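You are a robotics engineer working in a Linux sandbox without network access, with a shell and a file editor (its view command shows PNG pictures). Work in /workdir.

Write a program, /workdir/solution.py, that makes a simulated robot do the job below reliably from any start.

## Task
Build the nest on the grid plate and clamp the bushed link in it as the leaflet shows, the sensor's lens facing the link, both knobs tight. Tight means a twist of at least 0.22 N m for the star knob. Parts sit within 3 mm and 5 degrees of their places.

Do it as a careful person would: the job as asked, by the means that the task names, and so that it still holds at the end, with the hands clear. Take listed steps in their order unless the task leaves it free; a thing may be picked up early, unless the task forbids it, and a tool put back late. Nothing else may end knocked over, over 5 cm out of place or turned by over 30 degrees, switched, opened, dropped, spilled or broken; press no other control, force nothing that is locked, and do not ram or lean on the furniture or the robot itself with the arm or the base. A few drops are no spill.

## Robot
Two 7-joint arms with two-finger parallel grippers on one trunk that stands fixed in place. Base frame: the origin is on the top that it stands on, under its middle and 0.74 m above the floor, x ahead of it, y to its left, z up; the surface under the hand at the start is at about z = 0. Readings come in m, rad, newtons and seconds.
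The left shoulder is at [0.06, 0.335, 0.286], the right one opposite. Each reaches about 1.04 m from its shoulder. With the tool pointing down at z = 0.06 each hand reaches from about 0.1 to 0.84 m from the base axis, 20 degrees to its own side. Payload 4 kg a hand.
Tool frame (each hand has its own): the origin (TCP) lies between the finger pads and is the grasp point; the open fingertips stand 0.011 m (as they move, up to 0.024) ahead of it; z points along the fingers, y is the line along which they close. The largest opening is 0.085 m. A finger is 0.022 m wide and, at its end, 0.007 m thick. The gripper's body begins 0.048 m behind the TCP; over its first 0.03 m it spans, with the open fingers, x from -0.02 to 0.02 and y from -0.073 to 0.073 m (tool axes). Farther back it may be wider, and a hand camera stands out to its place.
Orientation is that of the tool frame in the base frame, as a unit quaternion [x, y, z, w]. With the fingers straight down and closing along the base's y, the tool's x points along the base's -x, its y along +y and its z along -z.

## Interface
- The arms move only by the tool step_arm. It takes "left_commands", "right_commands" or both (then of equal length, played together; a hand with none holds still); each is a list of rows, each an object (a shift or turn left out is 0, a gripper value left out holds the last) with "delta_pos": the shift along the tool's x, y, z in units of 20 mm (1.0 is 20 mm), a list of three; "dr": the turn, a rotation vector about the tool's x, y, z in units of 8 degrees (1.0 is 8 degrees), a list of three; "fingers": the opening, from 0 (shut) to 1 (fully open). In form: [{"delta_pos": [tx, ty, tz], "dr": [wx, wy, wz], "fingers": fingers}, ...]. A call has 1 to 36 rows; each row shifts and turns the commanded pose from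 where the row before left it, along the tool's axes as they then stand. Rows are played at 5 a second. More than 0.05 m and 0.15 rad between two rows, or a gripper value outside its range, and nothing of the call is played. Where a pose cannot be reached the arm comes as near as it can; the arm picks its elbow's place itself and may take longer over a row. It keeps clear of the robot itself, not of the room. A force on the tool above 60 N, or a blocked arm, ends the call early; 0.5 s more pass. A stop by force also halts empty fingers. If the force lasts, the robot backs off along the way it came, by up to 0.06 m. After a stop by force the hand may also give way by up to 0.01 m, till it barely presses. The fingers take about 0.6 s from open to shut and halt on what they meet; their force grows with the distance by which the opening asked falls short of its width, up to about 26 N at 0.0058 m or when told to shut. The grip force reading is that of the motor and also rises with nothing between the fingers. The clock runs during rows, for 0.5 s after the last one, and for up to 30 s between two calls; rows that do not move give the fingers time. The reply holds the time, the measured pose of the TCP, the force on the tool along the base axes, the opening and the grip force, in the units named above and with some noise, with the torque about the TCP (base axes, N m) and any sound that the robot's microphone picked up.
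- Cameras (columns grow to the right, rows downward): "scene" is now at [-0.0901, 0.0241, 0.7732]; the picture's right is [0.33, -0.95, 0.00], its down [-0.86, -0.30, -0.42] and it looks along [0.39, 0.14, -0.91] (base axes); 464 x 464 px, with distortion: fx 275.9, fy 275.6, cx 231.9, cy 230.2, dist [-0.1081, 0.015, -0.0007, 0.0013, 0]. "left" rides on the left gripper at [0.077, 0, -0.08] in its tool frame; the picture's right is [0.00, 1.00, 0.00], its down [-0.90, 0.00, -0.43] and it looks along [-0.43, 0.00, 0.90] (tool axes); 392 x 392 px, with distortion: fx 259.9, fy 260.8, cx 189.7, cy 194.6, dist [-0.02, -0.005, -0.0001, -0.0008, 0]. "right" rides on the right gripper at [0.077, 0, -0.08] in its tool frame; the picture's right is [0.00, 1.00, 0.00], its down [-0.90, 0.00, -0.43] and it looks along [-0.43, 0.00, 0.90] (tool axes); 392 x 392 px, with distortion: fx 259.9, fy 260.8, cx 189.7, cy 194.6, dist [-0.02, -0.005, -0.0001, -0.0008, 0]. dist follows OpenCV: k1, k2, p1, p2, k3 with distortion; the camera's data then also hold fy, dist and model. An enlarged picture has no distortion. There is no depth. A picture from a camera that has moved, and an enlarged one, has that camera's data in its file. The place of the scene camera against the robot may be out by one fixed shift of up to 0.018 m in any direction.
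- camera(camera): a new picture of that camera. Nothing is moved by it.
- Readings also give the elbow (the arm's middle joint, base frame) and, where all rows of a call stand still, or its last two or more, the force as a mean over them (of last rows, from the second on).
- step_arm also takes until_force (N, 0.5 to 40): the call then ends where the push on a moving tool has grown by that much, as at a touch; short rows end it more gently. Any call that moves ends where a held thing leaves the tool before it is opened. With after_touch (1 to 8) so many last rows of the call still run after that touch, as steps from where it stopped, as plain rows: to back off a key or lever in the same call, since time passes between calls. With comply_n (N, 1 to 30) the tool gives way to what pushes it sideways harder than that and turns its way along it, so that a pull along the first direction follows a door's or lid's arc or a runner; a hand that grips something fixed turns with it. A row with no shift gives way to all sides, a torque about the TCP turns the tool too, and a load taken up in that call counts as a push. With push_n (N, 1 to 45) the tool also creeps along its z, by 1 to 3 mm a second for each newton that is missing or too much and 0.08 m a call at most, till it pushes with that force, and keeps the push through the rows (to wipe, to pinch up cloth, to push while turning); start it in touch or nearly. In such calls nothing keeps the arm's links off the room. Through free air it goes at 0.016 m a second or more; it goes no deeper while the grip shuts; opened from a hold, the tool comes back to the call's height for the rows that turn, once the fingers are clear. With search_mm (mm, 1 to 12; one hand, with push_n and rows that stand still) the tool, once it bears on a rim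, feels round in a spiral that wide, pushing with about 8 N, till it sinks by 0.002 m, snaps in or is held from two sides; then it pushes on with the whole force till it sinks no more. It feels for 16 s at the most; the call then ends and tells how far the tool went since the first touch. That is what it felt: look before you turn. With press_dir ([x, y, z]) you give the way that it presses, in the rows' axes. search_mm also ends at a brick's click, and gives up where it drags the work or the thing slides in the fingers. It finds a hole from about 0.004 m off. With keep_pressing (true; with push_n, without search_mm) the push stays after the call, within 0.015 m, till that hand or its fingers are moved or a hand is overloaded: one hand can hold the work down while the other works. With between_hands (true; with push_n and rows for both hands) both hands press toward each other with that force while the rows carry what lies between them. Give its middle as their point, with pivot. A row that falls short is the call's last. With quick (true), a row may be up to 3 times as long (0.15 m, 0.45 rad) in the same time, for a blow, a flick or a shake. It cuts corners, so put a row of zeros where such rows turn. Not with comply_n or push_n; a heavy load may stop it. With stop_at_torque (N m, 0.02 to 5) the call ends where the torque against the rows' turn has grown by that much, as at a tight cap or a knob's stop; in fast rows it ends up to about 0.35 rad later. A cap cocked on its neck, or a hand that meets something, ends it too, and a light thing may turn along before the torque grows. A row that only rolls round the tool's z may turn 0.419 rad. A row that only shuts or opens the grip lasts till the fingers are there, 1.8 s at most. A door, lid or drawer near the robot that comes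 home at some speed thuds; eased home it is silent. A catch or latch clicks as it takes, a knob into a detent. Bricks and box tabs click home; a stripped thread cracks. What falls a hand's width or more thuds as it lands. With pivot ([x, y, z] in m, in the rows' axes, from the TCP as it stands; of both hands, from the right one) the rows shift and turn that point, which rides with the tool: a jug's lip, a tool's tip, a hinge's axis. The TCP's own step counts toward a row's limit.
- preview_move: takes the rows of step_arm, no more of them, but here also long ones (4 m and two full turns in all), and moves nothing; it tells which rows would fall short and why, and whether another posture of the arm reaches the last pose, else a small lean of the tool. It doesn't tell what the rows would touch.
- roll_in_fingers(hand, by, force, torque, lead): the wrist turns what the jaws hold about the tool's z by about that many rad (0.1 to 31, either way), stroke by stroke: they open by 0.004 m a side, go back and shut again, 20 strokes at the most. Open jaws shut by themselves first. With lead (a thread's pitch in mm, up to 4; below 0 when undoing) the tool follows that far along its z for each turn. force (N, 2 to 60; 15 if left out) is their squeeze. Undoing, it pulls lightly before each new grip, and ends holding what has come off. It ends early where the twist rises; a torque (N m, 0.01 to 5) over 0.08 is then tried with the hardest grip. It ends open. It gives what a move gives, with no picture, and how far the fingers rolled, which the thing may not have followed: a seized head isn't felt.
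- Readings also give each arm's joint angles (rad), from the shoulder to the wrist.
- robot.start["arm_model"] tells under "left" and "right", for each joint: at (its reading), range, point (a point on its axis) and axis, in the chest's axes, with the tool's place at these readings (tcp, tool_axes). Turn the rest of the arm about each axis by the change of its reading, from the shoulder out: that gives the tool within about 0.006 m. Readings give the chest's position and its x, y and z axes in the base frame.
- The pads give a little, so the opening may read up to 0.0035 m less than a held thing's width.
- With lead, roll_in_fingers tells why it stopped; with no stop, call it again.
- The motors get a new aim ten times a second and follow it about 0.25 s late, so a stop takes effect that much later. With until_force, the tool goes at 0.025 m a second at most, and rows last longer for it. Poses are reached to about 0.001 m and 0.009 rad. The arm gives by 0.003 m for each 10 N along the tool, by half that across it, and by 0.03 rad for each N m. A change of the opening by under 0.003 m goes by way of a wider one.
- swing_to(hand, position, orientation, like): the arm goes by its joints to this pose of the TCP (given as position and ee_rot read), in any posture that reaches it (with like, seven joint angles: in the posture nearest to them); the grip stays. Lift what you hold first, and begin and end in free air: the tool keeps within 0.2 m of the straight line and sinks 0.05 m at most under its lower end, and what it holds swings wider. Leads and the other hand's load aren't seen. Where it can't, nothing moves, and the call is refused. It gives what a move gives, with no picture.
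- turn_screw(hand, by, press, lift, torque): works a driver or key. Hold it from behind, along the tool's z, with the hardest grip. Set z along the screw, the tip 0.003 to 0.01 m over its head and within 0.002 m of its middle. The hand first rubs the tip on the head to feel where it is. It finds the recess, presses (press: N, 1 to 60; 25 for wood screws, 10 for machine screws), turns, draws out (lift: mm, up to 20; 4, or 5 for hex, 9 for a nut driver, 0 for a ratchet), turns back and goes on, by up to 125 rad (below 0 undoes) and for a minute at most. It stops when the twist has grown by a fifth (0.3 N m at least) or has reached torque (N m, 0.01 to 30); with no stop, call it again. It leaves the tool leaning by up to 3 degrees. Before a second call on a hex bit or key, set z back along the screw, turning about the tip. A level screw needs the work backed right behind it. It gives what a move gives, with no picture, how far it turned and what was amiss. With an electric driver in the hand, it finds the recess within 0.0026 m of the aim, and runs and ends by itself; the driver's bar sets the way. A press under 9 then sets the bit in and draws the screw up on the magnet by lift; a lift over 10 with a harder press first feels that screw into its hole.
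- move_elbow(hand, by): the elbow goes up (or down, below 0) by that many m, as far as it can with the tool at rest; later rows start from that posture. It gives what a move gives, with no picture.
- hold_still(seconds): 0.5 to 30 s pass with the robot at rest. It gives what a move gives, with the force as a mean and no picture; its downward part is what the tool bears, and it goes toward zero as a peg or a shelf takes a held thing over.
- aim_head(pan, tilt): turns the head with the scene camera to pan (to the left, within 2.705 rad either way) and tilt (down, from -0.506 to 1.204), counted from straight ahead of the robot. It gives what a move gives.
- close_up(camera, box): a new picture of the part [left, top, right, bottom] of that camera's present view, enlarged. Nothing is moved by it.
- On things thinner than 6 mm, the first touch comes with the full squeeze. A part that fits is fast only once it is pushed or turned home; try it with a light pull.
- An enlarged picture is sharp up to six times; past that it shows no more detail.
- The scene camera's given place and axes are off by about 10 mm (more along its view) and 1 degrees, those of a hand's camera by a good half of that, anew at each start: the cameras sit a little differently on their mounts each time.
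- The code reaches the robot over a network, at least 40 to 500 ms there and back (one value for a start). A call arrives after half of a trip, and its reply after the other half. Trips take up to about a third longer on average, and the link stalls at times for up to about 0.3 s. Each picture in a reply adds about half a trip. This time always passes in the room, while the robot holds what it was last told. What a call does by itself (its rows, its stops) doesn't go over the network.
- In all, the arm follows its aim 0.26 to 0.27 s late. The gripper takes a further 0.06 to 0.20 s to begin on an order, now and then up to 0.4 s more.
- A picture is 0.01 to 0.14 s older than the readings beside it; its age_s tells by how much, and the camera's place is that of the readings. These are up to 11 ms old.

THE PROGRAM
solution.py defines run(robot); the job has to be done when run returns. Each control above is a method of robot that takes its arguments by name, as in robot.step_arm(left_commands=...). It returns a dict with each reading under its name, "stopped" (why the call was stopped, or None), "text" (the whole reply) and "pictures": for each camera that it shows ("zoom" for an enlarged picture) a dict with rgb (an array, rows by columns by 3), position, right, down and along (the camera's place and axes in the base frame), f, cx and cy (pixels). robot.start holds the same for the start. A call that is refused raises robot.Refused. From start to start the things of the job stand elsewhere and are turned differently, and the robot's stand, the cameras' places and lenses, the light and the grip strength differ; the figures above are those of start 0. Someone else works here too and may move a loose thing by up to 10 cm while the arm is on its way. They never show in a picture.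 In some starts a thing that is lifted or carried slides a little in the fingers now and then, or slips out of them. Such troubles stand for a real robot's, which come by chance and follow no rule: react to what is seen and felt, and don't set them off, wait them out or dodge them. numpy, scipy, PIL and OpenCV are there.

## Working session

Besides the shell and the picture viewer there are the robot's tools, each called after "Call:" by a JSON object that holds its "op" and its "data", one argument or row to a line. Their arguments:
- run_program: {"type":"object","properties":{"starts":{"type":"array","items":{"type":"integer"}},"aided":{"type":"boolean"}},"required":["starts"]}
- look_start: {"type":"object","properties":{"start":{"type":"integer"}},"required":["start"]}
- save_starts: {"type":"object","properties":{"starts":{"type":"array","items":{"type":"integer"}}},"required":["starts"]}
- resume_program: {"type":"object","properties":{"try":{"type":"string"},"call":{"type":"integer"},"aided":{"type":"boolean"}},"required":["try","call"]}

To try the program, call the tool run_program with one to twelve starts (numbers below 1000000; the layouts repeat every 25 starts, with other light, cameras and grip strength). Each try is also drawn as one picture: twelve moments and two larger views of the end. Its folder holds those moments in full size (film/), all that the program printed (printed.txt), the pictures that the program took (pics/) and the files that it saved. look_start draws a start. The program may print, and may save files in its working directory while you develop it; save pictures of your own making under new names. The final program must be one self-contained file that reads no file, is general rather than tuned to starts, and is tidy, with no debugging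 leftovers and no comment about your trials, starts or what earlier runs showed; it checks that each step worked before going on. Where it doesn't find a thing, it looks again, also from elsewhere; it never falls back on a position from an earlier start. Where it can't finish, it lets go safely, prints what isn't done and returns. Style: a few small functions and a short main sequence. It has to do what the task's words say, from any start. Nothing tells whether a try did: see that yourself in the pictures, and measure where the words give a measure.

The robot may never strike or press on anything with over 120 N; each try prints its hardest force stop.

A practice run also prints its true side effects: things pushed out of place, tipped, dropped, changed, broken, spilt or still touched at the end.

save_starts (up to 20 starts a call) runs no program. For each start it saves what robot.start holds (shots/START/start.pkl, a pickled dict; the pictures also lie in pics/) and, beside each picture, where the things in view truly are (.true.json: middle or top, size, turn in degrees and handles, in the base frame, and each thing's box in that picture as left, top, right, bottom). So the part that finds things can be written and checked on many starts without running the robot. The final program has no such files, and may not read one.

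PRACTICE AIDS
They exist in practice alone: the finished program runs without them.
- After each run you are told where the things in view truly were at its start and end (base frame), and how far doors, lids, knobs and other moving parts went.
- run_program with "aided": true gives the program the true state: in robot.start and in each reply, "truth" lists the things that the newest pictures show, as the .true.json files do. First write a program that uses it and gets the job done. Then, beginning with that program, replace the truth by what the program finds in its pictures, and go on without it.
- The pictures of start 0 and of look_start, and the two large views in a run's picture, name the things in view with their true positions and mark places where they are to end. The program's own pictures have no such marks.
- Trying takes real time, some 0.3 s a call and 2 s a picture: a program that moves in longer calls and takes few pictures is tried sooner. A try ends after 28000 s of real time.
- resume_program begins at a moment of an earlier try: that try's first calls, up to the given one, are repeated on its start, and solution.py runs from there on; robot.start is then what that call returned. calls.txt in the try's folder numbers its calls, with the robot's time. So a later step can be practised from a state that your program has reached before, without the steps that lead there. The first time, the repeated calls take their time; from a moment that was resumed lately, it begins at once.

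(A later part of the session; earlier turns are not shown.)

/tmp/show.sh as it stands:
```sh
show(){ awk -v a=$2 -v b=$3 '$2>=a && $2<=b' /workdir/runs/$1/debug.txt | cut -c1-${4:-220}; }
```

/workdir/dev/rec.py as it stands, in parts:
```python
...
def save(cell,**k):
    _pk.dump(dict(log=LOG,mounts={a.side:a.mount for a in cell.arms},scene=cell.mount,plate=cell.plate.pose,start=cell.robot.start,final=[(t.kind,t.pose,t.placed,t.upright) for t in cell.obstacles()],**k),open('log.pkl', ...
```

```bash
cd /workdir; cat dev/lw.py | head -60; OMP_NUM_THREADS=1 python3 - <<'E'
import pickle, numpy as np
from PIL import Image
L=pickle.load(open('runs/023_start34/log.pkl','rb'))['log']
ims=[]
for i in (52,53,54,55,56,57):
    e=L[i]; print(i,e['cam'],e['tag'],e['t'])
    ims.append(Image.fromarray(e['pic']['rgb']).resize((400,400)))
W=Image.new('RGB',(1200,800))
for i,m in enumerate(ims): W.paste(m,(i%3*400,i//3*400))
W.save('v/s34.png')
E
. /tmp/show.sh; show 023_start34 250 272 170; show 023_start34 298 330 170
```

```text
class R0: pass
def load_run(run):
    d=pickle.load(open(f'/workdir/runs/{run}/log.pkl','rb')); out=[]
    r=R0(); r.start=d['start']; cell=Cell(r); cell.plate=Thing('plate',d['plate']); d['cell']=cell
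    cell.room=[cell.plate if k=='plate' else Thing(k,p) for k,p,*_ in d['final'][5:] if k not in KINDS]
    cell.mount=d['scene']
    for a in cell.arms: a.mount=d['mounts'][a.side]
    d['T']=[Thing(k,p,u) for k,p,pl,u in d['final'] if k in KINDS]
    for i,e in enumerate(d['log']):
        v=View(e['pic']); v.e=e; v.i=i; v.tag=e['tag']; v.cam=e['cam']; v.zoom=not np.any(v.dist); cell.readings.update(e['rd'])
        v.given=e['given']; v.pose=e['pose']; v.white=e['white']
        if e['cam']=='scene': v.limbs=np.vstack([a.limbs() for a in cell.arms])
        else:
            a=cell.arms[e['cam']=='right']; v.tool=e['tool']
            v.hand=[fingers(v.tool,a.opening)]; v.limbs=np.vstack([a.linkage.limb_balls(a.joints[None])[0,:12],a.other.limbs()])
        out.append(v)
    return d,out
def wide(V): return [v for v in V if v.tag in('search','vantage') and (not v.zoom or v.cam=='scene' and v.focal[0]<1300)]
def crop(v,thing,items=None,size=300,span=None):
    span=span or thing.shape.radius*1.5+.01; k=size/(2*span*v.scale(thing.middle)); u=v.project(thing.middle)
    M=np.array([[k,0,size/2-k*u[0]],[0,k,size/2-k*u[1]]]); im=cv2.warpAffine(v.rgb[...,::-1].astype(np.uint8),M,(size,size),flags=cv2.INTER_CUBIC)
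    for t in ([thing] if items is None else items):
        for p in seen_outline(v,t.shape,t.pose)[1]: cv2.circle(im,tuple(np.round(M@np.r_[p,1]).astype(int)),1,(255,0,255),-1)
    return im
def label(im,t):
    cv2.putText(im,t,(2,14),cv2.FONT_HERSHEY_SIMPLEX,.45,(0,0,0),3); cv2.putText(im,t,(2,14),cv2.FONT_HERSHEY_SIMPLEX,.45,(255,255,255),1); return im
def state(run,i=None,t=None):
    d=pickle.load(open(f'/workdir/runs/{run}/log.pkl','rb'))
    r=R0(); r.start=d['start']; cell=Cell(r)
    if i is None: i=max(k for k,e in enumerate(d['log']) if e['t']<=t)
    e=d['log'][i]; cell.readings.update(e['rd']); th=[]
    for k,p,pl,u in e['things'][5:]:
        x=Thing(k,p,u); x.placed=pl; th.append(x)
    cell.room=[x for x in th if x.kind not in KINDS]; cell.plate=cell.room[0]; cell.parts=[x for x in th if x.kind in KINDS]
    cell.mount=d['scene']
    for a in cell.arms:
        a.mount=d['mounts'][a.side]; a.rest=a.joints; a.aim=a.pose
        if a.side in e['grips']:
            k,a.grip=e['grips'][a.side]; a.load=min(cell.of_kind(k),key=lambda p:(p.placed,apart(p.pose,a.pose)))
    return cell,d,i
def closes(kind,tags=None):
    for f in sorted(glob.glob('/tmp/close_%s_*.pkl'%kind)):
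        for r in pickle.load(open(f,'rb')):
            if tags and r['tag'] not in tags: continue
            v=View(r['pic']); v.pose=r['pose']; v.tool=r['tool']; v.white=r['white']; v.hand=[fingers(v.tool,r['opening'])]
            v.things=[Thing(k,p) for k,p in r['things']]; v.tag=r['tag']; v.name='%s %s %d'%(r['tag'],r['run'],r['i']); v.at=r['at']; v.opening=r['opening']
            yield v
52 right sight 277.9
53 right sight 277.9
54 right search 292.3
55 right search 292.3
56 right suspects 292.3
57 right inspect 298.2
  387   250  52       #109 swing_to {} [303.  476.6 184.5] F [0.1, 0.1, 0.1] open 33.9 None
  390   253  52       #110 swing_to {} [113.8 627.6 223.1] F [0.2, -0.2, 0.1] open 33.9 None
  391   254  52       #111 step_arm {} [ 114.3 -627.2  222.6] F [0.0, 0.3, 0.3] open 34.4 None
  394   257  52       #112 swing_to {} [ 263.  -622.2  282.2] F [1.0, 0.5, -0.6] open 34.4 None
  396   260  52       #113 swing_to {} [ 409.8 -520.3  364.7] F [0.5, -0.1, -0.1] open 34.4 None
  398   262  52       #114 swing_to {} [ 480.6 -333.2  464. ] F [-0.1, 1.0, 0.5] open 34.4 None
  399   265  52       #115 swing_to {} [ 425.1 -130.6  574.5] F [-0.1, 0.0, -0.4] open 34.4 None
  404   271  52       #116 swing_to {} [424.5 184.  399.3] F [0.4, 0.2, 0.6] open 34.4 None
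  432   298  57   travel right [0.19  0.374 0.175] off 0.3 dt 5.9 dq 0.01
  442   310  58   travel right [0.187 0.376 0.113] off 0.5 dt 11.4 dq 0.02
  449   310  59   inspected [pad[138.3 412.1  13.3] l89 h158]
  449   310  59 > next_plan  pad  1
  459   310  59 < next_plan plan pad[138.3 412.1  13.3] l89 h158 right cost 12.9 hold 2.8 slant 49 w24 open 34
  459   310  59 > take  plan pad[138.3 412.1  13.3] l89 h158 right cost 12.9 hold 2.8 slant 49 w24 open 34
  469   325  59       #134 step_arm {} [186.8 376.  113.3] F [0.4, 0.9, 0.0] open 33.6 None
  471   328  59       #135 swing_to {} [160.8 403.1  77.5] F [0.0, 0.6, 1.4] open 33.6 None
  471   328  59   travel right [0.161 0.403 0.077] off 0.2 dt 2.2 
  471   328  59 > sight  right pad[138.3 412.1  13.3] l89 h158
  472   328  60 study right [] []
  474   328  61     refit 0.73 pad[138.4 411.6  13. ] l89 h159 d [ 0.1 -0.5 -0.3] dh 0.2
```

View /workdir/v/s34.png

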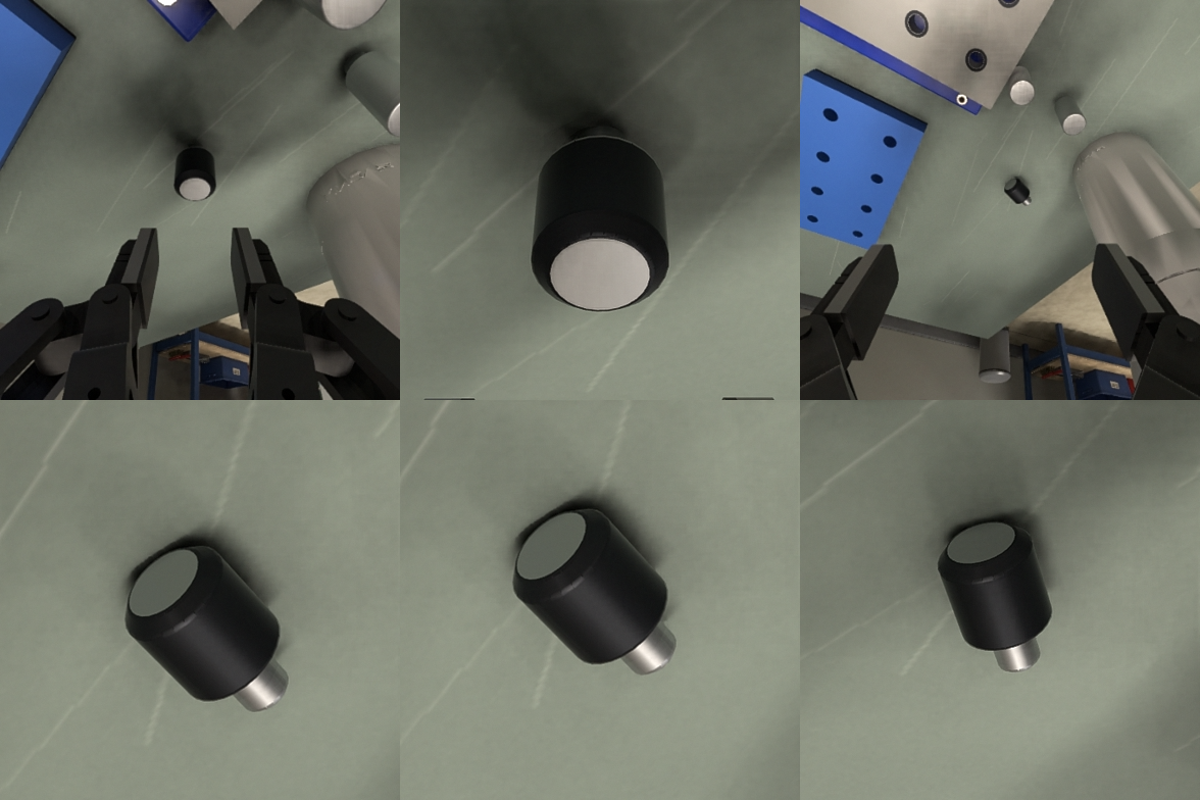

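Call:
{"op": "run_program", "data": {
  "starts": [40,41,42,43,44,45]
}}

```text
start 40: the program ran to its end; ended at 1314 s after 458 calls; force stops 0; side effects: none; picture: runs/024_start40/film.png
truly, at the start (base frame, m): rest pad middle [0.155, 0.311, 0.019], turned -19.0 degrees; rest pad middle [0.246, 0.319, 0.014], turned 8.0 degrees; rest pad middle [0.423, 0.243, 0.019], turned 133.0 degrees; part sensor middle [0.478, 0.4, 0.03], turned -2.0 degrees; locating pin middle [0.451, 0.324, 0.03], turned 177.0 degrees; locating pin middle [0.004, 0.399, 0.03], turned -12.0 degrees; heel post middle [0.388, 0.569, 0.027], turned -172.0 degrees; heel post middle [0.42, 0.169, 0.027], turned -121.0 degrees; alloy link middle [0.342, -0.335, 0.017], turned 14.0 degrees; orange bush middle [0.3, 0.602, 0.018], turned 93.0 degrees; clamp strap middle [0.292, -0.177, 0.006], turned 24.0 degrees; thick washer middle [0.37, 0.501, 0.011], turned -83.0 degrees; clamp strap middle [0.091, -0.186, 0.006], turned 59.0 degrees; thick washer middle [0.377, 0.441, 0.011], turned -83.0 degrees; star knob middle [0.121, 0.155, 0.011], turned 134.0 degrees; star knob middle [0.425, -0.16, 0.011], turned -128.0 degrees
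truly, at the end (base frame, m): part sensor middle [0.305, 0.25, 0.048], turned -90.0 degrees; locating pin middle [0.255, 0.05, 0.048], turned 57.0 degrees; alloy link middle [0.236, 0.15, 0.073], turned -90.0 degrees; orange bush middle [0.256, 0.151, 0.081], turned -87.0 degrees; clamp strap middle [0.305, 0.2, 0.078], turned 90.0 degrees; thick washer middle [0.305, 0.1, 0.087], turned -113.0 degrees; clamp strap middle [0.305, 0.1, 0.078], turned 90.0 degrees; star knob middle [0.305, 0.1, 0.101], turned 47.0 degrees; star knob middle [0.305, 0.2, 0.101], turned -163.0 degrees; blue parts board middle [0.275, 0.445, 0.011], turned -90.0 degrees; washer stand middle [0.373, 0.471, 0.006], turned -83.0 degrees
737 Another go at the washer: the washer slipped out of the fingers
739 Trying another viewpoint: the left arm was held up: stopped (left hand): the held thing left the tool; the commanded pose is now the measured one
1314 The nest is built and both knobs are tight.
t 1314.4 real 1602 calls 458

start 41: the program ran to its end; ended at 1640 s after 580 calls; force stops 0; side effects: none; picture: runs/024_start41/film.png
truly, at the start (base frame, m): rest pad middle [0.434, 0.336, 0.019], turned 137.0 degrees; rest pad middle [0.152, 0.289, 0.019], turned -130.0 degrees; part sensor middle [0.085, 0.227, 0.03], turned 147.0 degrees; locating pin middle [0.53, 0.663, 0.03], turned 122.0 degrees; heel post middle [0.408, 0.457, 0.027], turned 55.0 degrees; alloy link middle [0.172, -0.088, 0.017], turned -110.0 degrees; orange bush middle [0.595, 0.569, 0.018], turned 76.0 degrees; clamp strap middle [0.311, -0.04, 0.006], turned -25.0 degrees; thick washer middle [0.405, 0.608, 0.011], turned -113.0 degrees; clamp strap middle [0.5, -0.023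, 0.006], turned -112.0 degrees; thick washer middle [0.381, 0.553, 0.011], turned -113.0 degrees; star knob middle [0.428, -0.21, 0.011], turned 94.0 degrees; star knob middle [0.533, -0.146, 0.011], turned 134.0 degrees; leaflet middle [0.575, 0.289, 0.133], turned -90.0 degrees; washer stand middle [0.393, 0.58, 0.006], turned -113.0 degrees; blue parts board middle [0.275, 0.545, 0.011], turned -90.0 degrees
truly, at the end (base frame, m): rest pad middle [0.205, 0.251, 0.037], turned 127.0 degrees; part sensor middle [0.305, 0.351, 0.048], turned -90.0 degrees; locating pin middle [0.255, 0.15, 0.048], turned 122.0 degrees; alloy link middle [0.235, 0.25, 0.073], turned -90.0 degrees; orange bush middle [0.255, 0.25, 0.081], turned -7.0 degrees; clamp strap middle [0.304, 0.201, 0.078], turned -90.0 degrees; clamp strap middle [0.305, 0.3, 0.078], turned -89.0 degrees; thick washer middle [0.305, 0.2, 0.087], turned -128.0 degrees; star knob middle [0.305, 0.2, 0.101], turned 106.0 degrees; star knob middle [0.305, 0.3, 0.101], turned 113.0 degrees; figure seven punch middle [0.259, -0.72, 0.03], turned -90.0 degrees; figure eight punch middle [0.259, -0.76, 0.03], turned -90.0 degrees; blue parts board middle [0.275, 0.545, 0.011], turned -90.0 degrees; figure one punch middle [0.311, -0.72, 0.03], turned -90.0 degrees; figure two punch middle [0.311, -0.76, 0.03], turned -90.0 degrees; type block middle [0.285, -0.8, 0.01], turned -90.0 degrees
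288 Another go at the pad: the pad slipped out of the fingers
290 Trying another viewpoint: the left arm was held up: stopped (left hand): the held thing left the tool; the commanded pose is now the measured one
766 Another go at the bush: the bush slipped out of the fingers
809 Another go at the bush: the bush cannot be put down as it is held
809 While freeing the left hand: the bush cannot be put down as it is held
809 While freeing the left hand: the left arm found no way to [0.033 0.157 0.06 ]
891 Another go at the bush: the bush slipped out of the fingers
892 Trying another viewpoint: the left arm was held up: stopped (left hand): the held thing left the tool; the commanded pose is now the measured one
1640 The nest is built and both knobs are tight.
t 1640.0 real 2045 calls 580

start 42: the program ran to its end; ended at 1545 s after 552 calls; force stops 0; side effects: none; picture: runs/024_start42/film.png
truly, at the start (base frame, m): rest pad middle [0.236, 0.485, 0.019], turned -130.0 degrees; rest pad middle [0.15, 0.223, 0.019], turned -110.0 degrees; rest pad middle [0.505, 0.531, 0.019], turned 40.0 degrees; part sensor middle [0.426, 0.462, 0.03], turned -162.0 degrees; locating pin middle [0.427, 0.594, 0.017], turned -70.0 degrees; heel post middle [0.478, 0.329, 0.027], turned -95.0 degrees; heel post middle [0.486, 0.378, 0.027], turned 44.0 degrees; alloy link middle [0.19, -0.024, 0.017], turned 101.0 degrees; orange bush middle [0.481, 0.475, 0.018], turned -10.0 degrees; clamp strap middle [0.307, -0.023, 0.006], turned 22.0 degrees; thick washer middle [0.451, 0.594, 0.011], turned -80.0 degrees; clamp strap middle [0.465, -0.235, 0.006], turned -65.0 degrees; thick washer middle [0.454, 0.534, 0.011], turned -85.0 degrees; star knob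 middle [0.392, 0.017, 0.011], turned 163.0 degrees; star knob middle [0.34, -0.153, 0.011], turned -168.0 degrees; blue parts board middle [0.325, 0.545, 0.011], turned -90.0 degrees
truly, at the end (base frame, m): rest pad middle [0.255, 0.25, 0.037], turned 170.0 degrees; part sensor middle [0.354, 0.35, 0.048], turned -90.0 degrees; locating pin middle [0.305, 0.15, 0.048], turned -95.0 degrees; locating pin middle [0.305, 0.35, 0.048], turned -135.0 degrees; heel post middle [0.405, 0.301, 0.045], turned -36.0 degrees; heel post middle [0.405, 0.2, 0.045], turned 14.0 degrees; alloy link middle [0.285, 0.25, 0.073], turned -90.0 degrees; orange bush middle [0.304, 0.25, 0.081], turned -69.0 degrees; clamp strap middle [0.355, 0.299, 0.078], turned 90.0 degrees; thick washer middle [0.355, 0.2, 0.087], turned -157.0 degrees; clamp strap middle [0.354, 0.199, 0.078], turned -91.0 degrees; thick washer middle [0.354, 0.3, 0.087], turned -146.0 degrees; star knob middle [0.355, 0.3, 0.101], turned 175.0 degrees; star knob middle [0.355, 0.2, 0.101], turned -48.0 degrees; figure seven punch middle [0.309, -0.72, 0.03], turned -90.0 degrees; blue parts board middle [0.325, 0.545, 0.011], turned -90.0 degrees
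1149 Another go at the knob: the knob slipped out of the fingers
1544 The nest is built and both knobs are tight.
t 1544.5 real 1913 calls 552

start 43: the program ran to its end; ended at 1323 s after 446 calls; force stops 0; side effects: none; picture: runs/024_start43/film.png
truly, at the start (base frame, m): rest pad middle [0.173, 0.302, 0.019], turned 58.0 degrees; rest pad middle [0.259, 0.638, 0.019], turned 130.0 degrees; rest pad middle [0.379, 0.382, 0.019], turned 58.0 degrees; part sensor middle [0.537, 0.392, 0.03], turned -88.0 degrees; locating pin middle [0.447, 0.382, 0.03], turned -104.0 degrees; locating pin middle [0.127, 0.274, 0.03], turned -114.0 degrees; heel post middle [0.346, 0.504, 0.027], turned 150.0 degrees; heel post middle [0.366, 0.579, 0.027], turned -120.0 degrees; alloy link middle [0.218, -0.143, 0.017], turned 84.0 degrees; orange bush middle [0.462, 0.485, 0.018], turned -110.0 degrees; clamp strap middle [0.365, -0.107, 0.006], turned 37.0 degrees; thick washer middle [0.387, 0.494, 0.011], turned -88.0 degrees; clamp strap middle [0.436, -0.248, 0.006], turned -22.0 degrees; thick washer middle [0.389, 0.434, 0.011], turned -88.0 degrees; star knob middle [0.537, -0.134, 0.011], turned -73.0 degrees; star knob middle [0.275, -0.306, 0.011], turned 163.0 degrees
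truly, at the end (base frame, m): part sensor middle [0.305, 0.25, 0.048], turned -90.0 degrees; alloy link middle [0.235, 0.15, 0.073], turned -90.0 degrees; orange bush middle [0.255, 0.15, 0.081], turned 130.0 degrees; clamp strap middle [0.304, 0.1, 0.078], turned 90.0 degrees; clamp strap middle [0.305, 0.2, 0.078], turned 90.0 degrees; thick washer middle [0.305, 0.1, 0.087], turned -172.0 degrees; star knob middle [0.305, 0.1, 0.101], turned -64.0 degrees; star knob middle [0.305, 0.2, 0.101], turned -118.0 degrees; blue parts board middle [0.275, 0.445, 0.011], turned -90.0 degrees; washer stand middle [0.388, 0.464, 0.006], turned -89.0 degrees
666 Another go at the strap: the fingers did not close on the strap
1322 The nest is built and both knobs are tight.
t 1322.4 real 1599 calls 446

start 44: the program ran to its end; ended at 1245 s after 446 calls; force stops 0; side effects: none; picture: runs/024_start44/film.png
truly, at the start (base frame, m): rest pad middle [0.304, 0.356, 0.019], turned 21.0 degrees; rest pad middle [0.198, 0.252, 0.019], turned -107.0 degrees; rest pad middle [0.564, 0.588, 0.019], turned -129.0 degrees; part sensor middle [0.572, 0.417, 0.03], turned -73.0 degrees; locating pin middle [0.521, 0.419, 0.03], turned 173.0 degrees; locating pin middle [0.163, 0.169, 0.03], turned -36.0 degrees; alloy link middle [0.225, -0.058, 0.017], turned -72.0 degrees; orange bush middle [0.443, 0.657, 0.018], turned -49.0 degrees; clamp strap middle [0.376, -0.112, 0.006], turned 161.0 degrees; thick washer middle [0.467, 0.445, 0.011], turned -89.0 degrees; clamp strap middle [0.472, 0.014, 0.006], turned 25.0 degrees; thick washer middle [0.468, 0.385, 0.011], turned -89.0 degrees; star knob middle [0.545, -0.225, 0.011], turned -65.0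 degrees; star knob middle [0.494, -0.084, 0.011], turned -3.0 degrees; leaflet middle [0.626, 0.161, 0.133], turned -90.0 degrees; blue parts board middle [0.325, 0.495, 0.011], turned -90.0 degrees
truly, at the end (base frame, m): part sensor middle [0.355, 0.3, 0.048], turned -90.0 degrees; locating pin middle [0.305, 0.101, 0.048], turned -3.0 degrees; alloy link middle [0.284, 0.2, 0.073], turned -90.0 degrees; orange bush middle [0.305, 0.2, 0.081], turned -110.0 degrees; clamp strap middle [0.354, 0.25, 0.078], turned -90.0 degrees; clamp strap middle [0.355, 0.15, 0.078], turned 90.0 degrees; thick washer middle [0.355, 0.15, 0.087], turned -111.0 degrees; star knob middle [0.355, 0.15, 0.101], turned -91.0 degrees; star knob middle [0.355, 0.25, 0.101], turned -23.0 degrees; blue parts board middle [0.325, 0.495, 0.011], turned -90.0 degrees
615 Another go at the bush: the bush sits askew
1245 The nest is built and both knobs are tight.
t 1244.6 real 1569 calls 446

start 45: the program ran to its end; ended at 1247 s after 430 calls; force stops 0; side effects: none; picture: runs/024_start45/film.png
truly, at the start (base frame, m): rest pad middle [0.478, 0.336, 0.019], turned 130.0 degrees; rest pad middle [0.153, 0.312, 0.019], turned 10.0 degrees; rest pad middle [0.502, 0.467, 0.019], turned 146.0 degrees; locating pin middle [0.517, 0.555, 0.03], turned -131.0 degrees; locating pin middle [0.177, 0.255, 0.03], turned 153.0 degrees; heel post middle [0.52, 0.602, 0.027], turned 54.0 degrees; heel post middle [0.471, 0.243, 0.027], turned 103.0 degrees; alloy link middle [0.181, -0.161, 0.017], turned -22.0 degrees; clamp strap middle [0.403, -0.088, 0.006], turned -4.0 degrees; thick washer middle [0.43, 0.579, 0.011], turned -64.0 degrees; clamp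 strap middle [0.548, -0.146, 0.006], turned -172.0 degrees; thick washer middle [0.457, 0.525, 0.011], turned -64.0 degrees; star knob middle [0.476, 0.006, 0.011], turned -172.0 degrees; star knob middle [0.466, -0.127, 0.011], turned 175.0 degrees; washer stand middle [0.443, 0.552, 0.006], turned -64.0 degrees; blue parts board middle [0.325, 0.495, 0.011], turned -90.0 degrees
truly, at the end (base frame, m): part sensor middle [0.355, 0.3, 0.048], turned -90.0 degrees; locating pin middle [0.306, 0.1, 0.048], turned 79.0 degrees; locating pin middle [0.305, 0.3, 0.048], turned -148.0 degrees; heel post middle [0.405, 0.15, 0.045], turned -5.0 degrees; heel post middle [0.405, 0.25, 0.045], turned 88.0 degrees; alloy link middle [0.286, 0.199, 0.073], turned -90.0 degrees; orange bush middle [0.306, 0.199, 0.081], turned 84.0 degrees; clamp strap middle [0.355, 0.25, 0.078], turned -90.0 degrees; clamp strap middle [0.355, 0.15, 0.078], turned -90.0 degrees; thick washer middle [0.355, 0.151, 0.087], turned -68.0 degrees; star knob middle [0.355, 0.15, 0.101], turned 149.0 degrees; star knob middle [0.355, 0.25, 0.101], turned 107.0 degrees; blue parts board middle [0.325, 0.495, 0.011], turned -90.0 degrees; washer stand middle [0.443, 0.552, 0.006], turned -64.0 degrees
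530 The link is no longer where it was.
530 Another go at the link: the link is not where it was
558 The link is no longer where it was.
558 Another go at the link: the link is not where it was
1246 The nest is built and both knobs are tight.
t 1246.5 real 1518 calls 430
```

```bash
cd /workdir; . /tmp/show.sh; show 024_start44 590 660 170 | grep -v swing_to; echo; show 024_start43 655 700 170| grep -v swing_to; echo; show 024_start45 520 600 200| grep -v swing_to | head -50
```

```text
  844   597 102       #285 step_arm {'push_n': 9, 'search_mm': 3} [308.2 200.9 117.1] F [-4.0, 2.2, 7.7] open 34.8 None
  848   599 102       #286 step_arm {'until_force': 9} [307.5 199.1 116.9] F [-0.8, 2.4, 6.8] open 34.8 None
  848   599 102 < press_home True
  848   599 102 > settle  left 
  853   603 103 > misfit  bush[308.  200.1  81.2] l0 h-61  []
  853   603 103     refit 0.87 bush[307.6 199.4  81.1] l0 h-60 d [ 2.7 -0.6 -0.6] dh 0.0
  853   603 103 < misfit sits askew
  854   605 103   travel left [0.307 0.196 0.194] off 0.7 dt 1.8 dq 0.02
  861   615 104   travel left [0.309 0.174 0.191] off 0.6 dt 8.3 dq 0.07
  862   615 105 > misfit  bush[307.6 199.4  81.1] l0 h-60  [, ]
  862   615 105     refit 0.86 bush[307.7 199.3  81.4] l1 h-60 d [ 2.7 -0.7 -0.3] dh -0.0
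  862   615 105 < misfit sits askew
  862   615 105 NOTE Another go at the bush: the bush sits askew
  862   615 105 > next_plan  bush  1
  863   615 105 < next_plan plan bush[307.7 199.3  81.4] l1 h-60 left cost 3.0 hold 1.2 slant 1 w36 open 46
  863   615 105 > take  plan bush[307.7 199.3  81.4] l1 h-60 left cost 3.0 hold 1.2 slant 1 w36 open 46
  865   617 105       #295 step_arm {} [309.2 173.8 190.7] F [-0.7, 0.4, -0.6] open 46.0 None
  868   621 105   travel left [0.307 0.199 0.166] off 0.5 dt 3.6 
  868   621 105 > sight  left bush[307.7 199.3  81.4] l1 h-60
  869   621 106 study left [] []
  871   621 107     refit 0.91 bush[307.8 199.5  81.1] l0 h-60 d [ 0.   0.2 -0.3] dh 0.0
  872   623 107       #299 step_arm {} [307.4 199.6 146.6] F [-0.2, 0.4, -0.9] open 46.0 None
  874   626 107       #300 step_arm {'until_force': 5} [307.1 200.  115.9] F [0.0, -0.3, -0.5] open 46.0 None
  877   628 107       #301 step_arm {} [307.1 200.  116.1] F [-0.6, 0.9, 1.0] open 34.7 None
  880   630 107 > see_grip left
  881   630 108     inhand 0.81 [-0.1  0.1 -0.3] [ 0.2 -0.4  0. ]
  881   630 108     inhand 0.82 [-0.4  0.1 -0.1] [ 0.1 -0.9  0. ]
  881   630 108 < see_grip False
  881   630 108 > bring left 
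  883   632 108   travel left [0.304 0.2   0.167] off 0.3 dt 1.6 
  883   632 108 > see_grip left
  884   632 109     inhand 0.79 [-0.1  0.1 -0.3] [ 0.2 -0.5  0. ]
  884   632 109     inhand 0.80 [-0.1  0.1 -0.3] [ 0.4 -0.5  0. ]
  884   632 109 < see_grip False
  884   632 109 < bring [, True]
  884   632 109 > press_home left 
  886   634 109       #306 step_arm {} [303.8 200.5 146.7] F [0.0, -0.1, 0.2] open 34.7 None
  888   635 109       #307 step_arm {'until_force': 6} [304.3 200.2 142. ] F [0.2, -0.4, -0.2] open 34.7 stopped in row 4 (left hand): the force on the tool changed by as
  902   644 109       #308 step_arm {'push_n': 9, 'search_mm': 3} [307.  202.7 116.7] F [-0.8, 0.4, 2.1] open 34.7 stopped in row 3 (left hand): it sank and bears again, 
  905   646 109       #309 step_arm {'until_force': 9} [305.1 199.9 116.9] F [0.7, 0.8, 0.2] open 34.7 None
  905   646 109 < press_home True
  905   646 109 > settle  left 
  909   649 110 > misfit  bush[305.8 199.6  81.9] l0 h-60  []
  909   649 110     refit 0.91 bush[304.8 200.   81. ] l0 h-60 d [-0.2 -0.  -0.6] dh -0.0
  909   649 110 NOTE A bush is in its place.
  909   649 110 > next_plan  strap  0
  909   649 110 < next_plan plan strap[ 375.1 -111.9    6. ] l0 h161 left cost 1.6 hold 0.0 slant 0 w24 open 34
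  909   649 110 > take  plan strap[ 375.1 -111.9    6. ] l0 h161 left cost 1.6 hold 0.0 slant 0 w24 open 34
  910   651 110       #313 step_arm {} [304.9 199.7 166.9] F [0.2, -0.9, 0.3] open 34.3 None
  915   657 110   travel left [ 0.375 -0.112  0.077] off 0.5 dt 5.8 
  915   657 110 > sight  left strap[ 375.1 -111.9    6. ] l0 h161
  916   657 111 study left [] []
  917   657 112     refit 0.83 strap[ 376.  -112.1    6. ] l0 h161 d [ 0.9 -0.2 -0. ] dh 0.0
  919   659 112       #318 step_arm {} [ 376.4 -112.1   57.1] F [-0.3, 0.9, -0.7] open 34.3 None

  858   655  89   travel left [ 0.365 -0.106  0.077] off 0.5 dt 4.7 
  858   655  89 > sight  left strap[ 364.7 -106.4    6. ] l0 h37
  859   655  90 study left [] []
  861   655  91     refit 0.88 strap[ 365.2 -106.9    6. ] l0 h37 d [ 0.4 -0.4  0. ] dh -0.1
  862   658  91       #288 step_arm {} [ 365.2 -105.9   56.7] F [0.8, -0.1, -0.2] open 34.4 None
  864   660  91       #289 step_arm {'until_force': 5} [ 364.3 -106.    27. ] F [0.5, 0.4, 0.7] open 34.4 None
  865   662  91       #290 step_arm {} [ 364.3 -106.1   26.8] F [0.6, 0.0, -1.1] open 0.0 None
  866   663  91       #291 step_arm {} [ 364.3 -106.1   26.9] F [-0.4, -0.2, 0.7] open 33.9 None
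  868   666  91       #292 step_arm {} [ 365.  -106.7   76.3] F [0.0, 0.1, -0.2] open 33.9 None
  868   666  91 NOTE Another go at the strap: the fingers did not close on the strap
  868   666  91 > search 
  870   668  91   travel left [ 0.373 -0.136  0.221] off 0.6 dt 2.5 dq 0.03
  875   670  93 study left [strap[308.5 -99.3   6. ] l0 h35] []
  875   670  93 > suspects  left []
  875   670  93 < suspects []
  875   670  93 > next_plan  strap  1
  876   670  93 < next_plan plan strap[ 435.5 -247.5    6. ] l0 h158 left cost 2.0 hold 0.0 slant 0 w24 open 34
  876   670  93 > take  plan strap[ 435.5 -247.5    6. ] l0 h158 left cost 2.0 hold 0.0 slant 0 w24 open 34
  877   674  93       #297 step_arm {} [ 373.  -136.1  221. ] F [-0.2, 0.0, 0.2] open 33.6 None
  880   677  93   travel left [ 0.435 -0.248  0.077] off 0.6 dt 2.9 
  880   677  93 > sight  left strap[ 435.5 -247.5    6. ] l0 h158
  881   677  94 study left [] []
  882   677  95     refit 0.88 strap[ 435.2 -248.7    6. ] l0 h158 d [-0.3 -1.1 -0. ] dh -0.1
  884   680  95       #301 step_arm {} [ 436.1 -247.7   56.7] F [0.2, 0.6, -0.3] open 33.6 None
  886   682  95       #302 step_arm {'until_force': 5} [ 435.1 -249.1   27.5] F [0.3, -0.1, -0.6] open 33.6 None
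  887   684  95       #303 step_arm {} [ 435.2 -249.1   27.7] F [0.5, 0.1, -0.8] open 24.1 None
  890   686  95 > see_grip left
  891   686  96     inhand 0.85 [-0.1  0.  -0. ] [-0.  -0.2 -0. ]
  891   686  96     inhand 0.84 [-0.1  0.  -0. ] [-0.  -0.2 -0. ]
  891   686  96 < see_grip False
  891   686  96 > bring left 
  900   695  96   travel left [0.305 0.2   0.153] off 0.5 dt 8.6 
  900   695  96 > see_grip left
  902   695  97     inhand 0.84 [-0.2  0.  -0.1] [ 0.  -0.2 -0. ]
  902   695  97     inhand 0.82 [ 0.1  0.1 -0.2] [-0.1 -0.4 -0. ]
  902   695  97 < see_grip False
  902   695  97 < bring [, True]
  902   695  97 > press_home left 
  904   697  97       #310 step_arm {} [305.6 198.8 131.6] F [-0.5, 0.3, -2.7] open 24.1 None
  907   700  97       #311 step_arm {'until_force': 6} [305.1 199.2 117.6] F [-0.2, -1.1, -3.0] open 24.1 stopped in row 10 (left hand): the force on the tool changed by 

  707   530  82   travel left [ 0.19 -0.14  0.09] off 0.6 dt 12.1 
  707   530  82 > sight  left link[ 181.8 -160.3   17. ] l0 h-22
  708   530  83 NOTE The link is no longer where it was.
  711   530  83 study left [link[ 207.8 -106.6   17. ] l0 h-14] []
  711   530  83 NOTE Another go at the link: the link is not where it was
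  711   530  83 > search 
  711   530  83 > next_plan  link  1
  711   530  83 < next_plan plan link[ 207.8 -106.6   17. ] l0 h-14 right cost 1.1 hold 0.1 slant 10 w48 open 58
  711   530  83 > take  plan link[ 207.8 -106.6   17. ] l0 h-14 right cost 1.1 hold 0.1 slant 10 w48 open 58
  724   546  83       #256 step_arm {} [ 114.  -627.7  222.7] F [0.9, -0.5, -0.3] open 57.6 None
  733   558  83   travel right [ 0.213 -0.085  0.09 ] off 0.9 dt 11.5 
  733   558  83 > sight  right link[ 207.8 -106.6   17. ] l0 h-14
  735   558  84 NOTE The link is no longer where it was.
  738   558  84 study right [link[220.7 -78.6  17. ] l0 h-14] []
  738   558  84 NOTE Another go at the link: the link is not where it was
  738   558  84 > search 
  738   558  84 > next_plan  link  2
  739   558  84 < next_plan plan link[220.7 -78.6  17. ] l0 h-14 right cost 0.4 hold 0.1 slant 10 w48 open 58
  739   558  84 > take  plan link[220.7 -78.6  17. ] l0 h-14 right cost 0.4 hold 0.1 slant 10 w48 open 58
  743   565  84   travel right [ 0.226 -0.057  0.09 ] off 0.3 dt 7.2 
  743   565  84 > sight  right link[220.7 -78.6  17. ] l0 h-14
  744   565  85 study right [] []
  747   568  86       #267 step_arm {} [225.7 -57.2  70.6] F [-0.3, -0.4, -0.1] open 57.6 None
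  749   570  86       #268 step_arm {'until_force': 5} [225.9 -57.1  40.4] F [-0.3, 0.6, -0.8] open 57.6 None
  751   572  86       #269 step_arm {} [225.8 -56.9  40.4] F [0.6, 1.0, -0.2] open 48.1 None
  754   575  86 > see_grip right
  755   575  87     inhand 0.70 [-0.4  0.2 -0.1] [-0.1 -0.1 -0.2]
  755   575  87     inhand 0.70 [-0.4  0.2 -0.1] [-0.2 -0.1 -0.2]
  755   575  87 < see_grip False
  755   575  87 > bring right 
  763   582  87   travel right [0.308 0.2   0.144] off 0.6 dt 7.2 
  763   582  87 > see_grip right
  764   582  88     inhand 0.72 [-0.3  0.2 -0.2] [-0.1 -0.1 -0.2]
  764   582  88     inhand 0.73 [-0.3  0.2 -0.2] [-0.1 -0.1 -0.2]
  764   582  88 < see_grip False
  764   582  88 < bring [, True]
  764   582  88 > press_home right 
  766   584  88       #275 step_arm {} [307.2 199.3 122.4] F [0.3, 0.2, -3.5] open 48.1 None
  771   588  88       #276 step_arm {'until_force': 6} [308.1 199.1  96.3] F [-0.7, 0.2, -3.3] open 48.1 None
  771   588  88 < press_home True
  771   588  88 > settle  right 
  775   592  89 > misfit  link[286. 199.  73.] l0 h-90  []
  775   592  89 NOTE A link is in its place.
  775   592  89 > next_plan  bush  0
  786   592  89 < next_plan plan bush[169.8 415.7  17.2] l0 h0 right cost 6.8 hold 2.9 slant 20 w36 open 46
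  786   592  89 > take  plan bush[169.8 415.7  17.2] l0 h0 right cost 6.8 hold 2.9 slant 20 w36 open 46
```

```bash
cd /workdir; . /tmp/show.sh; show 024_start41 755 960 150 | grep -v "swing_to\|inhand\|travel"
```

```text
 1045   755 125 > sight  left bush[596.6 569.4  17.2] l0 h0
 1046   755 126 study left [] []
 1047   755 127     refit 0.78 bush[595.1 569.   17.2] l0 h0 d [-0.2  0.3  0. ] dh 0.0
 1048   757 127       #349 step_arm {} [592.3 572.4  81.9] F [-0.1, -0.1, -0.2] open 46.2 None
 1050   759 127       #350 step_arm {'until_force': 5} [592.  571.2  52.2] F [-0.6, 0.2, 0.0] open 46.2 None
 1051   761 127       #351 step_arm {} [592.3 571.4  52.7] F [-0.3, -0.6, -0.2] open 34.4 None
 1053   763 127 > see_grip left
 1055   763 128 < see_grip False
 1055   763 128 > bring left 
 1058   766 128 NOTE Another go at the bush: the bush slipped out of the fingers
 1058   766 128 > search 
 1062   768 129 study left [] ['bush']
 1062   768 129 > suspects  left []
 1066   768 130 < suspects [0.82 bush[559.  523.4  17.9] l180 h70]
 1066   768 130 > inspect  bush[559.  523.4  17.9] l180 h70
 1085   788 132   inspected [bush[559.2 523.   16.8] l179 h-142]
 1085   788 132 > next_plan  bush  1
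 1090   788 132 < next_plan plan bush[559.2 523.   16.8] l179 h-142 left cost 43.8 hold 5.3 slant 50 w28 open 38
 1090   788 132 > take  plan bush[559.2 523.   16.8] l179 h-142 left cost 43.8 hold 5.3 slant 50 w28 open 38
 1096   800 132       #365 step_arm {} [553.  554.2 135.9] F [-0.4, 0.0, 0.6] open 37.7 None
 1099   802 132 > sight  left bush[559.2 523.   16.8] l179 h-142
 1100   802 133 study left [] []
 1101   802 134     refit 0.85 bush[559.  522.4  17.1] l179 h111 d [-0.3 -0.6  0.4] dh 253.5
 1102   804 134       #369 step_arm {} [554.  534.9  63.7] F [0.0, 0.1, 0.0] open 38.5 None
 1104   806 134       #370 step_arm {'until_force': 5} [554.1 535.7  34.4] F [0.4, 0.0, 0.6] open 37.9 None
 1105   807 134       #371 step_arm {} [554.1 535.8  34.5] F [0.0, -0.2, -0.3] open 27.1 None
 1107   809 134 > see_grip left
 1109   809 135 < see_grip False
 1109   809 135 > bring left 
 1109   809 135 NOTE Another go at the bush: the bush cannot be put down as it is held
 1109   809 135 > unload  left
 1109   809 135 > bring left 
 1109   809 135 NOTE While freeing the left hand: the bush cannot be put down as it is held
 1110   809 135 > bring left 
 1123   809 135 NOTE While freeing the left hand: the left arm found no way to [0.033 0.157 0.06 ]
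 1124   809 135 > bring left 
 1151   836 135 < bring [, False]
 1151   836 135 > set_down  left 
 1153   838 135       #377 step_arm {'until_force': 3} [414.3 748.5  33.7] F [-0.2, 0.2, 1.3] open 27.1 stopped in row 10 (left hand): the force on th
 1155   840 135       #378 step_arm {} [413.5 748.   33.7] F [0.8, 0.5, 0.7] open 38.5 None
 1157   842 135       #379 step_arm {} [413.4 748.3  82.6] F [0.1, 0.2, -0.2] open 38.5 None
 1157   842 135 > inspect  bush[426.1 735.6  19.7] l90 h30
 1176   854 137   inspected [bush[428.3 739.6  15.8] l81 h111]
 1176   854 137 > search 
 1176   854 137 > next_plan  bush  2
 1190   854 137 < next_plan plan bush[428.3 739.6  15.8] l81 h111 left cost 17.8 hold 3.0 slant 51 w36 open 46
 1190   854 137 > take  plan bush[428.3 739.6  15.8] l81 h111 left cost 17.8 hold 3.0 slant 51 w36 open 46
 1203   877 137       #386 step_arm {} [394.6 731.2 137.6] F [-0.2, 0.0, 0.3] open 46.0 None
 1207   883 137 > sight  left bush[428.3 739.6  15.8] l81 h111
 1208   883 138 study left [] []
 1210   883 139     refit 0.74 bush[427.8 739.6  16.5] l81 h111 d [-0.5  0.   0.7] dh -0.2
 1211   885 139       #392 step_arm {} [440.3 707.5  58.2] F [-0.5, -0.2, -0.1] open 46.0 None
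 1213   887 139       #393 step_arm {'until_force': 5} [439.1 708.7  28.5] F [1.0, -0.5, 0.3] open 46.0 None
 1214   889 139       #394 step_arm {} [439.5 708.5  28.8] F [-0.2, 0.0, 2.0] open 34.9 None
 1216   891 139 NOTE Another go at the bush: the bush slipped out of the fingers
 1216   891 139 > search 
 1218   892 139 NOTE Trying another viewpoint: the left arm was held up: stopped (left hand): the held thing left the tool; the commanded pose is now 
 1225   898 140 study left [] ['bush']
 1225   898 140 > suspects  left []
 1230   898 141 < suspects [0.78 bush[431.  724.1  16.6] l81 h106]
 1230   898 141 > inspect  bush[431.  724.1  16.6] l81 h106
 1247   911 143   inspected [bush[431.1 724.3  16.4] l81 h106]
 1247   911 143 > next_plan  bush  3
 1262   911 143 < next_plan plan bush[431.1 724.3  16.4] l81 h106 left cost 17.1 hold 3.0 slant 51 w36 open 46
 1262   911 143 > take  plan bush[431.1 724.3  16.4] l81 h106 left cost 17.1 hold 3.0 slant 51 w36 open 46
 1276   934 143       #407 step_arm {} [449.7 698.9 134.5] F [0.2, -0.3, 0.0] open 46.0 None
 1287   947 143 > sight  left bush[431.1 724.3  16.4] l81 h106
 1288   947 144 study left [] []
 1289   947 145     refit 0.73 bush[431.  724.2  16.9] l81 h106 d [-0.1 -0.1  0.5] dh -0.3
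 1291   949 145       #412 step_arm {} [439.8 692.1  58.8] F [-0.1, 0.4, 1.4] open 46.0 None
 1292   951 145       #413 step_arm {'until_force': 5} [440.8 692.   28.5] F [0.1, -0.3, 0.0] open 46.0 None
 1294   953 145       #414 step_arm {} [441.  691.8  28.4] F [-0.5, 0.1, 0.1] open 34.6 None
 1296   955 145 > see_grip left
 1297   955 146 < see_grip False
 1297   955 146 > bring left 
```

```bash
cd /workdir; ls dev; cat dev/res.py dev/x11.py; grep -h "roll_in_fingers" runs/024_start45/debug.txt | cut -c1-330; tail -30 runs/024_start45/calls.txt | cut -c1-200; grep -l "stop_at_torque" dev/*.py
```

```text
c1.py
ed.py
load.py
lv.py
lw.py
m10.py
m11.py
m2.py
m3.py
m4.py
m5.py
m6.py
m7.py
m8.py
m9.py
meas.py
rec.py
res.py
t1.py
t10.py
t11.py
t12.py
t13.py
t14.py
t15.py
t16.py
t17.py
t18.py
t19.py
t2.py
t20.py
t21.py
t22.py
t23.py
t24.py
t25.py
t26.py
t3.py
t4.py
t5.py
t6.py
t7.py
t8.py
t9.py
truth.py
x1.py
x10.py
x11.py
x2.py
x3.py
x4.py
x5.py
x6.py
x7.py
x8.py
x9.py
x_lib.py

class Proxy:
    def __init__(s,robot,start): s._r=robot; s.start=start
    def __getattr__(s,n): return getattr(s._r,n)
def resumed(robot,run,i=None,t=None,fresh=False):
    d=_pk.load(open(f'/workdir/runs/{run}/log.pkl','rb'))
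    cell=Cell(Proxy(robot,d['start']))
    if i is None: i=max(k for k,e in enumerate(d['log']) if e['t']<=t)
    e=d['log'][i]; cell.readings.update({k:v for k,v in robot.start.items() if k!='arm_model'}); th=[]
    for k,p,pl,u in e['things'][5:]:
        x=Thing(k,p,u); x.placed=pl; th.append(x)
    cell.room=[x for x in th if x.kind not in KINDS]; cell.plate=cell.room[0]; cell.parts=[x for x in th if x.kind in KINDS]
    cell.mount=d['scene']; white={e['cam']:e['white'] for e in d['log']}; cell.white=white['scene']
    for a in cell.arms:
        a.mount=d['mounts'][a.side]; a.white=white[a.side]; a.rest=a.joints; a.aim=a.pose
        if a.side in e['grips'] and not fresh:
            k,a.grip=e['grips'][a.side]; a.load=min(cell.of_kind(k),key=lambda p:(p.placed,apart(p.pose,a.pose)))
            a.hold=Hold(0,inverse(a.grip),a.opening,a.opening+.01)
    return cell
for n in ('settle','calibrate','calibrate_scene','inspect','suspects','search','next_plan','take','see_grip','bring','set_down','press_home','tighten','misfit','unload','sight'): traced(n)
_st=study
def study(cell,camera,view):
    old=list(cell.parts); _st(cell,camera,view); dbg('study',view.cam,brief([p for p in cell.parts if p not in old]),cell.missing())
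_in=inspect
def inspect(cell,g):
    old=list(cell.parts); _in(cell,g); dbg('  inspected',brief([p for p in cell.parts if p not in old]))
_rf=refit
def refit(cell,thing,views,*a,**k):
    r=_rf(cell,thing,views,*a,**k)
    if TAG[0] in('misfit','sight') and views[0].scale(thing.middle)>2500: dbg('    refit',brief(r),'d',np.round((r.thing.middle-thing.middle)*1000,1),'dh %.1f'%(heading(r.thing.pose)-heading(thing.pose)))
    return r
_fit=fit
def fit(shape,pose,views,*a,**k):
    r=_fit(shape,pose,views,*a,**k)
    if TAG[0]=='see_grip':
        T=inverse(views[0].tool); dbg('    inhand %.2f'%r[1],np.round((place(T@r[0],shape.middle)-place(T@pose,shape.middle))*1000,1),np.round(np.degrees(twist_of(T@r[0]@inverse(T@pose))[3:]),1))
    return r
_call=Cell.call; NC=[0]
def call(self,name,**a):
    NC[0]+=1
    r=_call(self,name,**a)
    if name not in('camera','close_up') and (TAG[0] in('take','set_down','press_home','tighten') or r['stopped']):
        s='left' if 'left_commands' in a else a.get('hand','right')
        dbg('      #%d'%NC[0],name,{k:v for k,v in a.items() if 'commands' not in k and k not in('hand','press_dir','position','like','orientation')},np.round(np.array(r[s+'_position'])*1000,1),'F',r[s+'_force'],'open %.1f'%(r[s+'_opening']*1000),str(r['stopped'])[:170])
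    return r
Cell.call=call
_run=run
def run(robot):
    try: _run(robot)
    finally:
        save(CELL[0]); print('t',CELL[0].readings['t'],'real %.0f'%(_tm.time()-T0),'calls',NC[0])

class Proxy:
    def __init__(s,robot,start): s._r=robot; s.start=start
    def __getattr__(s,n): return getattr(s._r,n)
def resumed(robot,run,i=None,t=None,fresh=False):
    d=_pk.load(open(f'/workdir/runs/{run}/log.pkl','rb'))
    cell=Cell(Proxy(robot,d['start']))
    if i is None: i=max(k for k,e in enumerate(d['log']) if e['t']<=t)
    e=d['log'][i]; cell.readings.update({k:v for k,v in robot.start.items() if k!='arm_model'}); th=[]
    for k,p,pl,u in e['things'][5:]:
        x=Thing(k,p,u); x.placed=pl; th.append(x)
    cell.room=[x for x in th if x.kind not in KINDS]; cell.plate=cell.room[0]; cell.parts=[x for x in th if x.kind in KINDS]
    cell.mount=d['scene']; white={e['cam']:e['white'] for e in d['log']}; cell.white=white['scene']
    for a in cell.arms:
        a.mount=d['mounts'][a.side]; a.white=white[a.side]; a.rest=a.joints; a.aim=a.pose
        if a.side in e['grips'] and not fresh:
            k,a.grip=e['grips'][a.side]; a.load=min(cell.of_kind(k),key=lambda p:(p.placed,apart(p.pose,a.pose)))
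            a.hold=Hold(0,inverse(a.grip),a.opening,a.opening+.01)
    return cell

_tg=tighten; _once=[True]
def tighten(arm,target):
    if _once[0]:
        _once[0]=False; knob,arm.load=arm.load,None
        arm.command("roll_in_fingers", by=20, force=20, torque=KNOB_TORQUE, lead=THREAD_PITCH)
        arm.withdraw(arm.opening); return False
    return _tg(arm,target)
def spoil(cell,kind,k,deg):
    part=[p for p in cell.of_kind(kind)][k]; seat=part.pose.copy(); part.placed=False
    plan=plan_transfer(cell,part,holds(kind),Goals(np.array([seat@turn('z',deg)]),np.zeros(1),1),50)
    take(cell,plan); arm=plan.arm
    arm.glide(seat@turn('z',deg)@inverse(arm.grip),.002); let_go(arm)
    part.pose=seat; part.placed=True
def run(robot):
    cell=resumed(robot,'020_start46',i=139,fresh=True)
    for p in cell.parts:
        if p.kind=='strap' and not p.placed: p.placed=True; p.pose=cell.plate.pose@SEATS[11][1]
    dbg([k for k,_ in open_seats(cell)])
    try:
        spoil(cell,'strap',0,9); spoil(cell,'strap',1,-20); spoil(cell,'sensor',0,35)
        for _ in range(2 * len(SEATS)):
            if seats := open_seats(cell):
                install(cell, *seats[0])
        stand_down(cell)
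    finally: save(cell)
 1105   887 121       #395 roll_in_fingers {'by': 20, 'force': 20, 'torque': 0.35, 'lead': 1.25} [354.8 250.3 126. ] F [0.2, -0.8, 0.3] open 54.2 None
 1171   947 121       #396 roll_in_fingers {'by': 20, 'force': 20, 'torque': 0.35, 'lead': 1.25} [355.6 250.6 124.4] F [0.4, -0.5, 0.0] open 54.2 None
 1242  1004 121       #397 roll_in_fingers {'by': 20, 'force': 20, 'torque': 0.35, 'lead': 1.25} [354.8 249.8 123.1] F [0.6, -0.2, -0.9] open 53.9 the twist at the wrist rose to the torque asked for
 1361  1108 128       #423 roll_in_fingers {'by': 20, 'force': 20, 'torque': 0.35, 'lead': 1.25} [355.  149.5 127.8] F [-0.4, 0.2, 0.3] open 51.5 None
 1425  1169 128       #424 roll_in_fingers {'by': 20, 'force': 20, 'torque': 0.35, 'lead': 1.25} [355.1 150.1 125.8] F [0.5, -0.2, 0.5] open 50.6 None
 1508  1236 128       #425 roll_in_fingers {'by': 20, 'force': 20, 'torque': 0.35, 'lead': 1.25} [354.6 149.4 124.3] F [-0.3, -0.8, -1.5] open 50.6 the twist at the wrist rose to the torque asked for
400 1009.0 s swing_to
401 1011.8 s swing_to
402 1014.6 s swing_to
403 1016.0 s swing_to
404 1017.4 s step_arm
405 1017.7 s close_up
406 1020.2 s swing_to
407 1020.5 s close_up
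408 1022.4 s step_arm
409 1024.9 s swing_to
410 1025.1 s camera
411 1025.9 s close_up
412 1028.0 s step_arm
413 1030.6 s step_arm
414 1032.5 s step_arm
415 1034.7 s step_arm
416 1035.0 s close_up
417 1037.0 s swing_to
418 1039.6 s swing_to
419 1039.9 s close_up
420 1041.9 s step_arm
421 1044.0 s step_arm
422 1107.9 s roll_in_fingers
423 1169.1 s roll_in_fingers
424 1236.0 s roll_in_fingers
425 1237.0 s step_arm
426 1239.4 s step_arm
427 1239.7 s close_up
428 1243.4 s swing_to
429 1246.5 s swing_to
```

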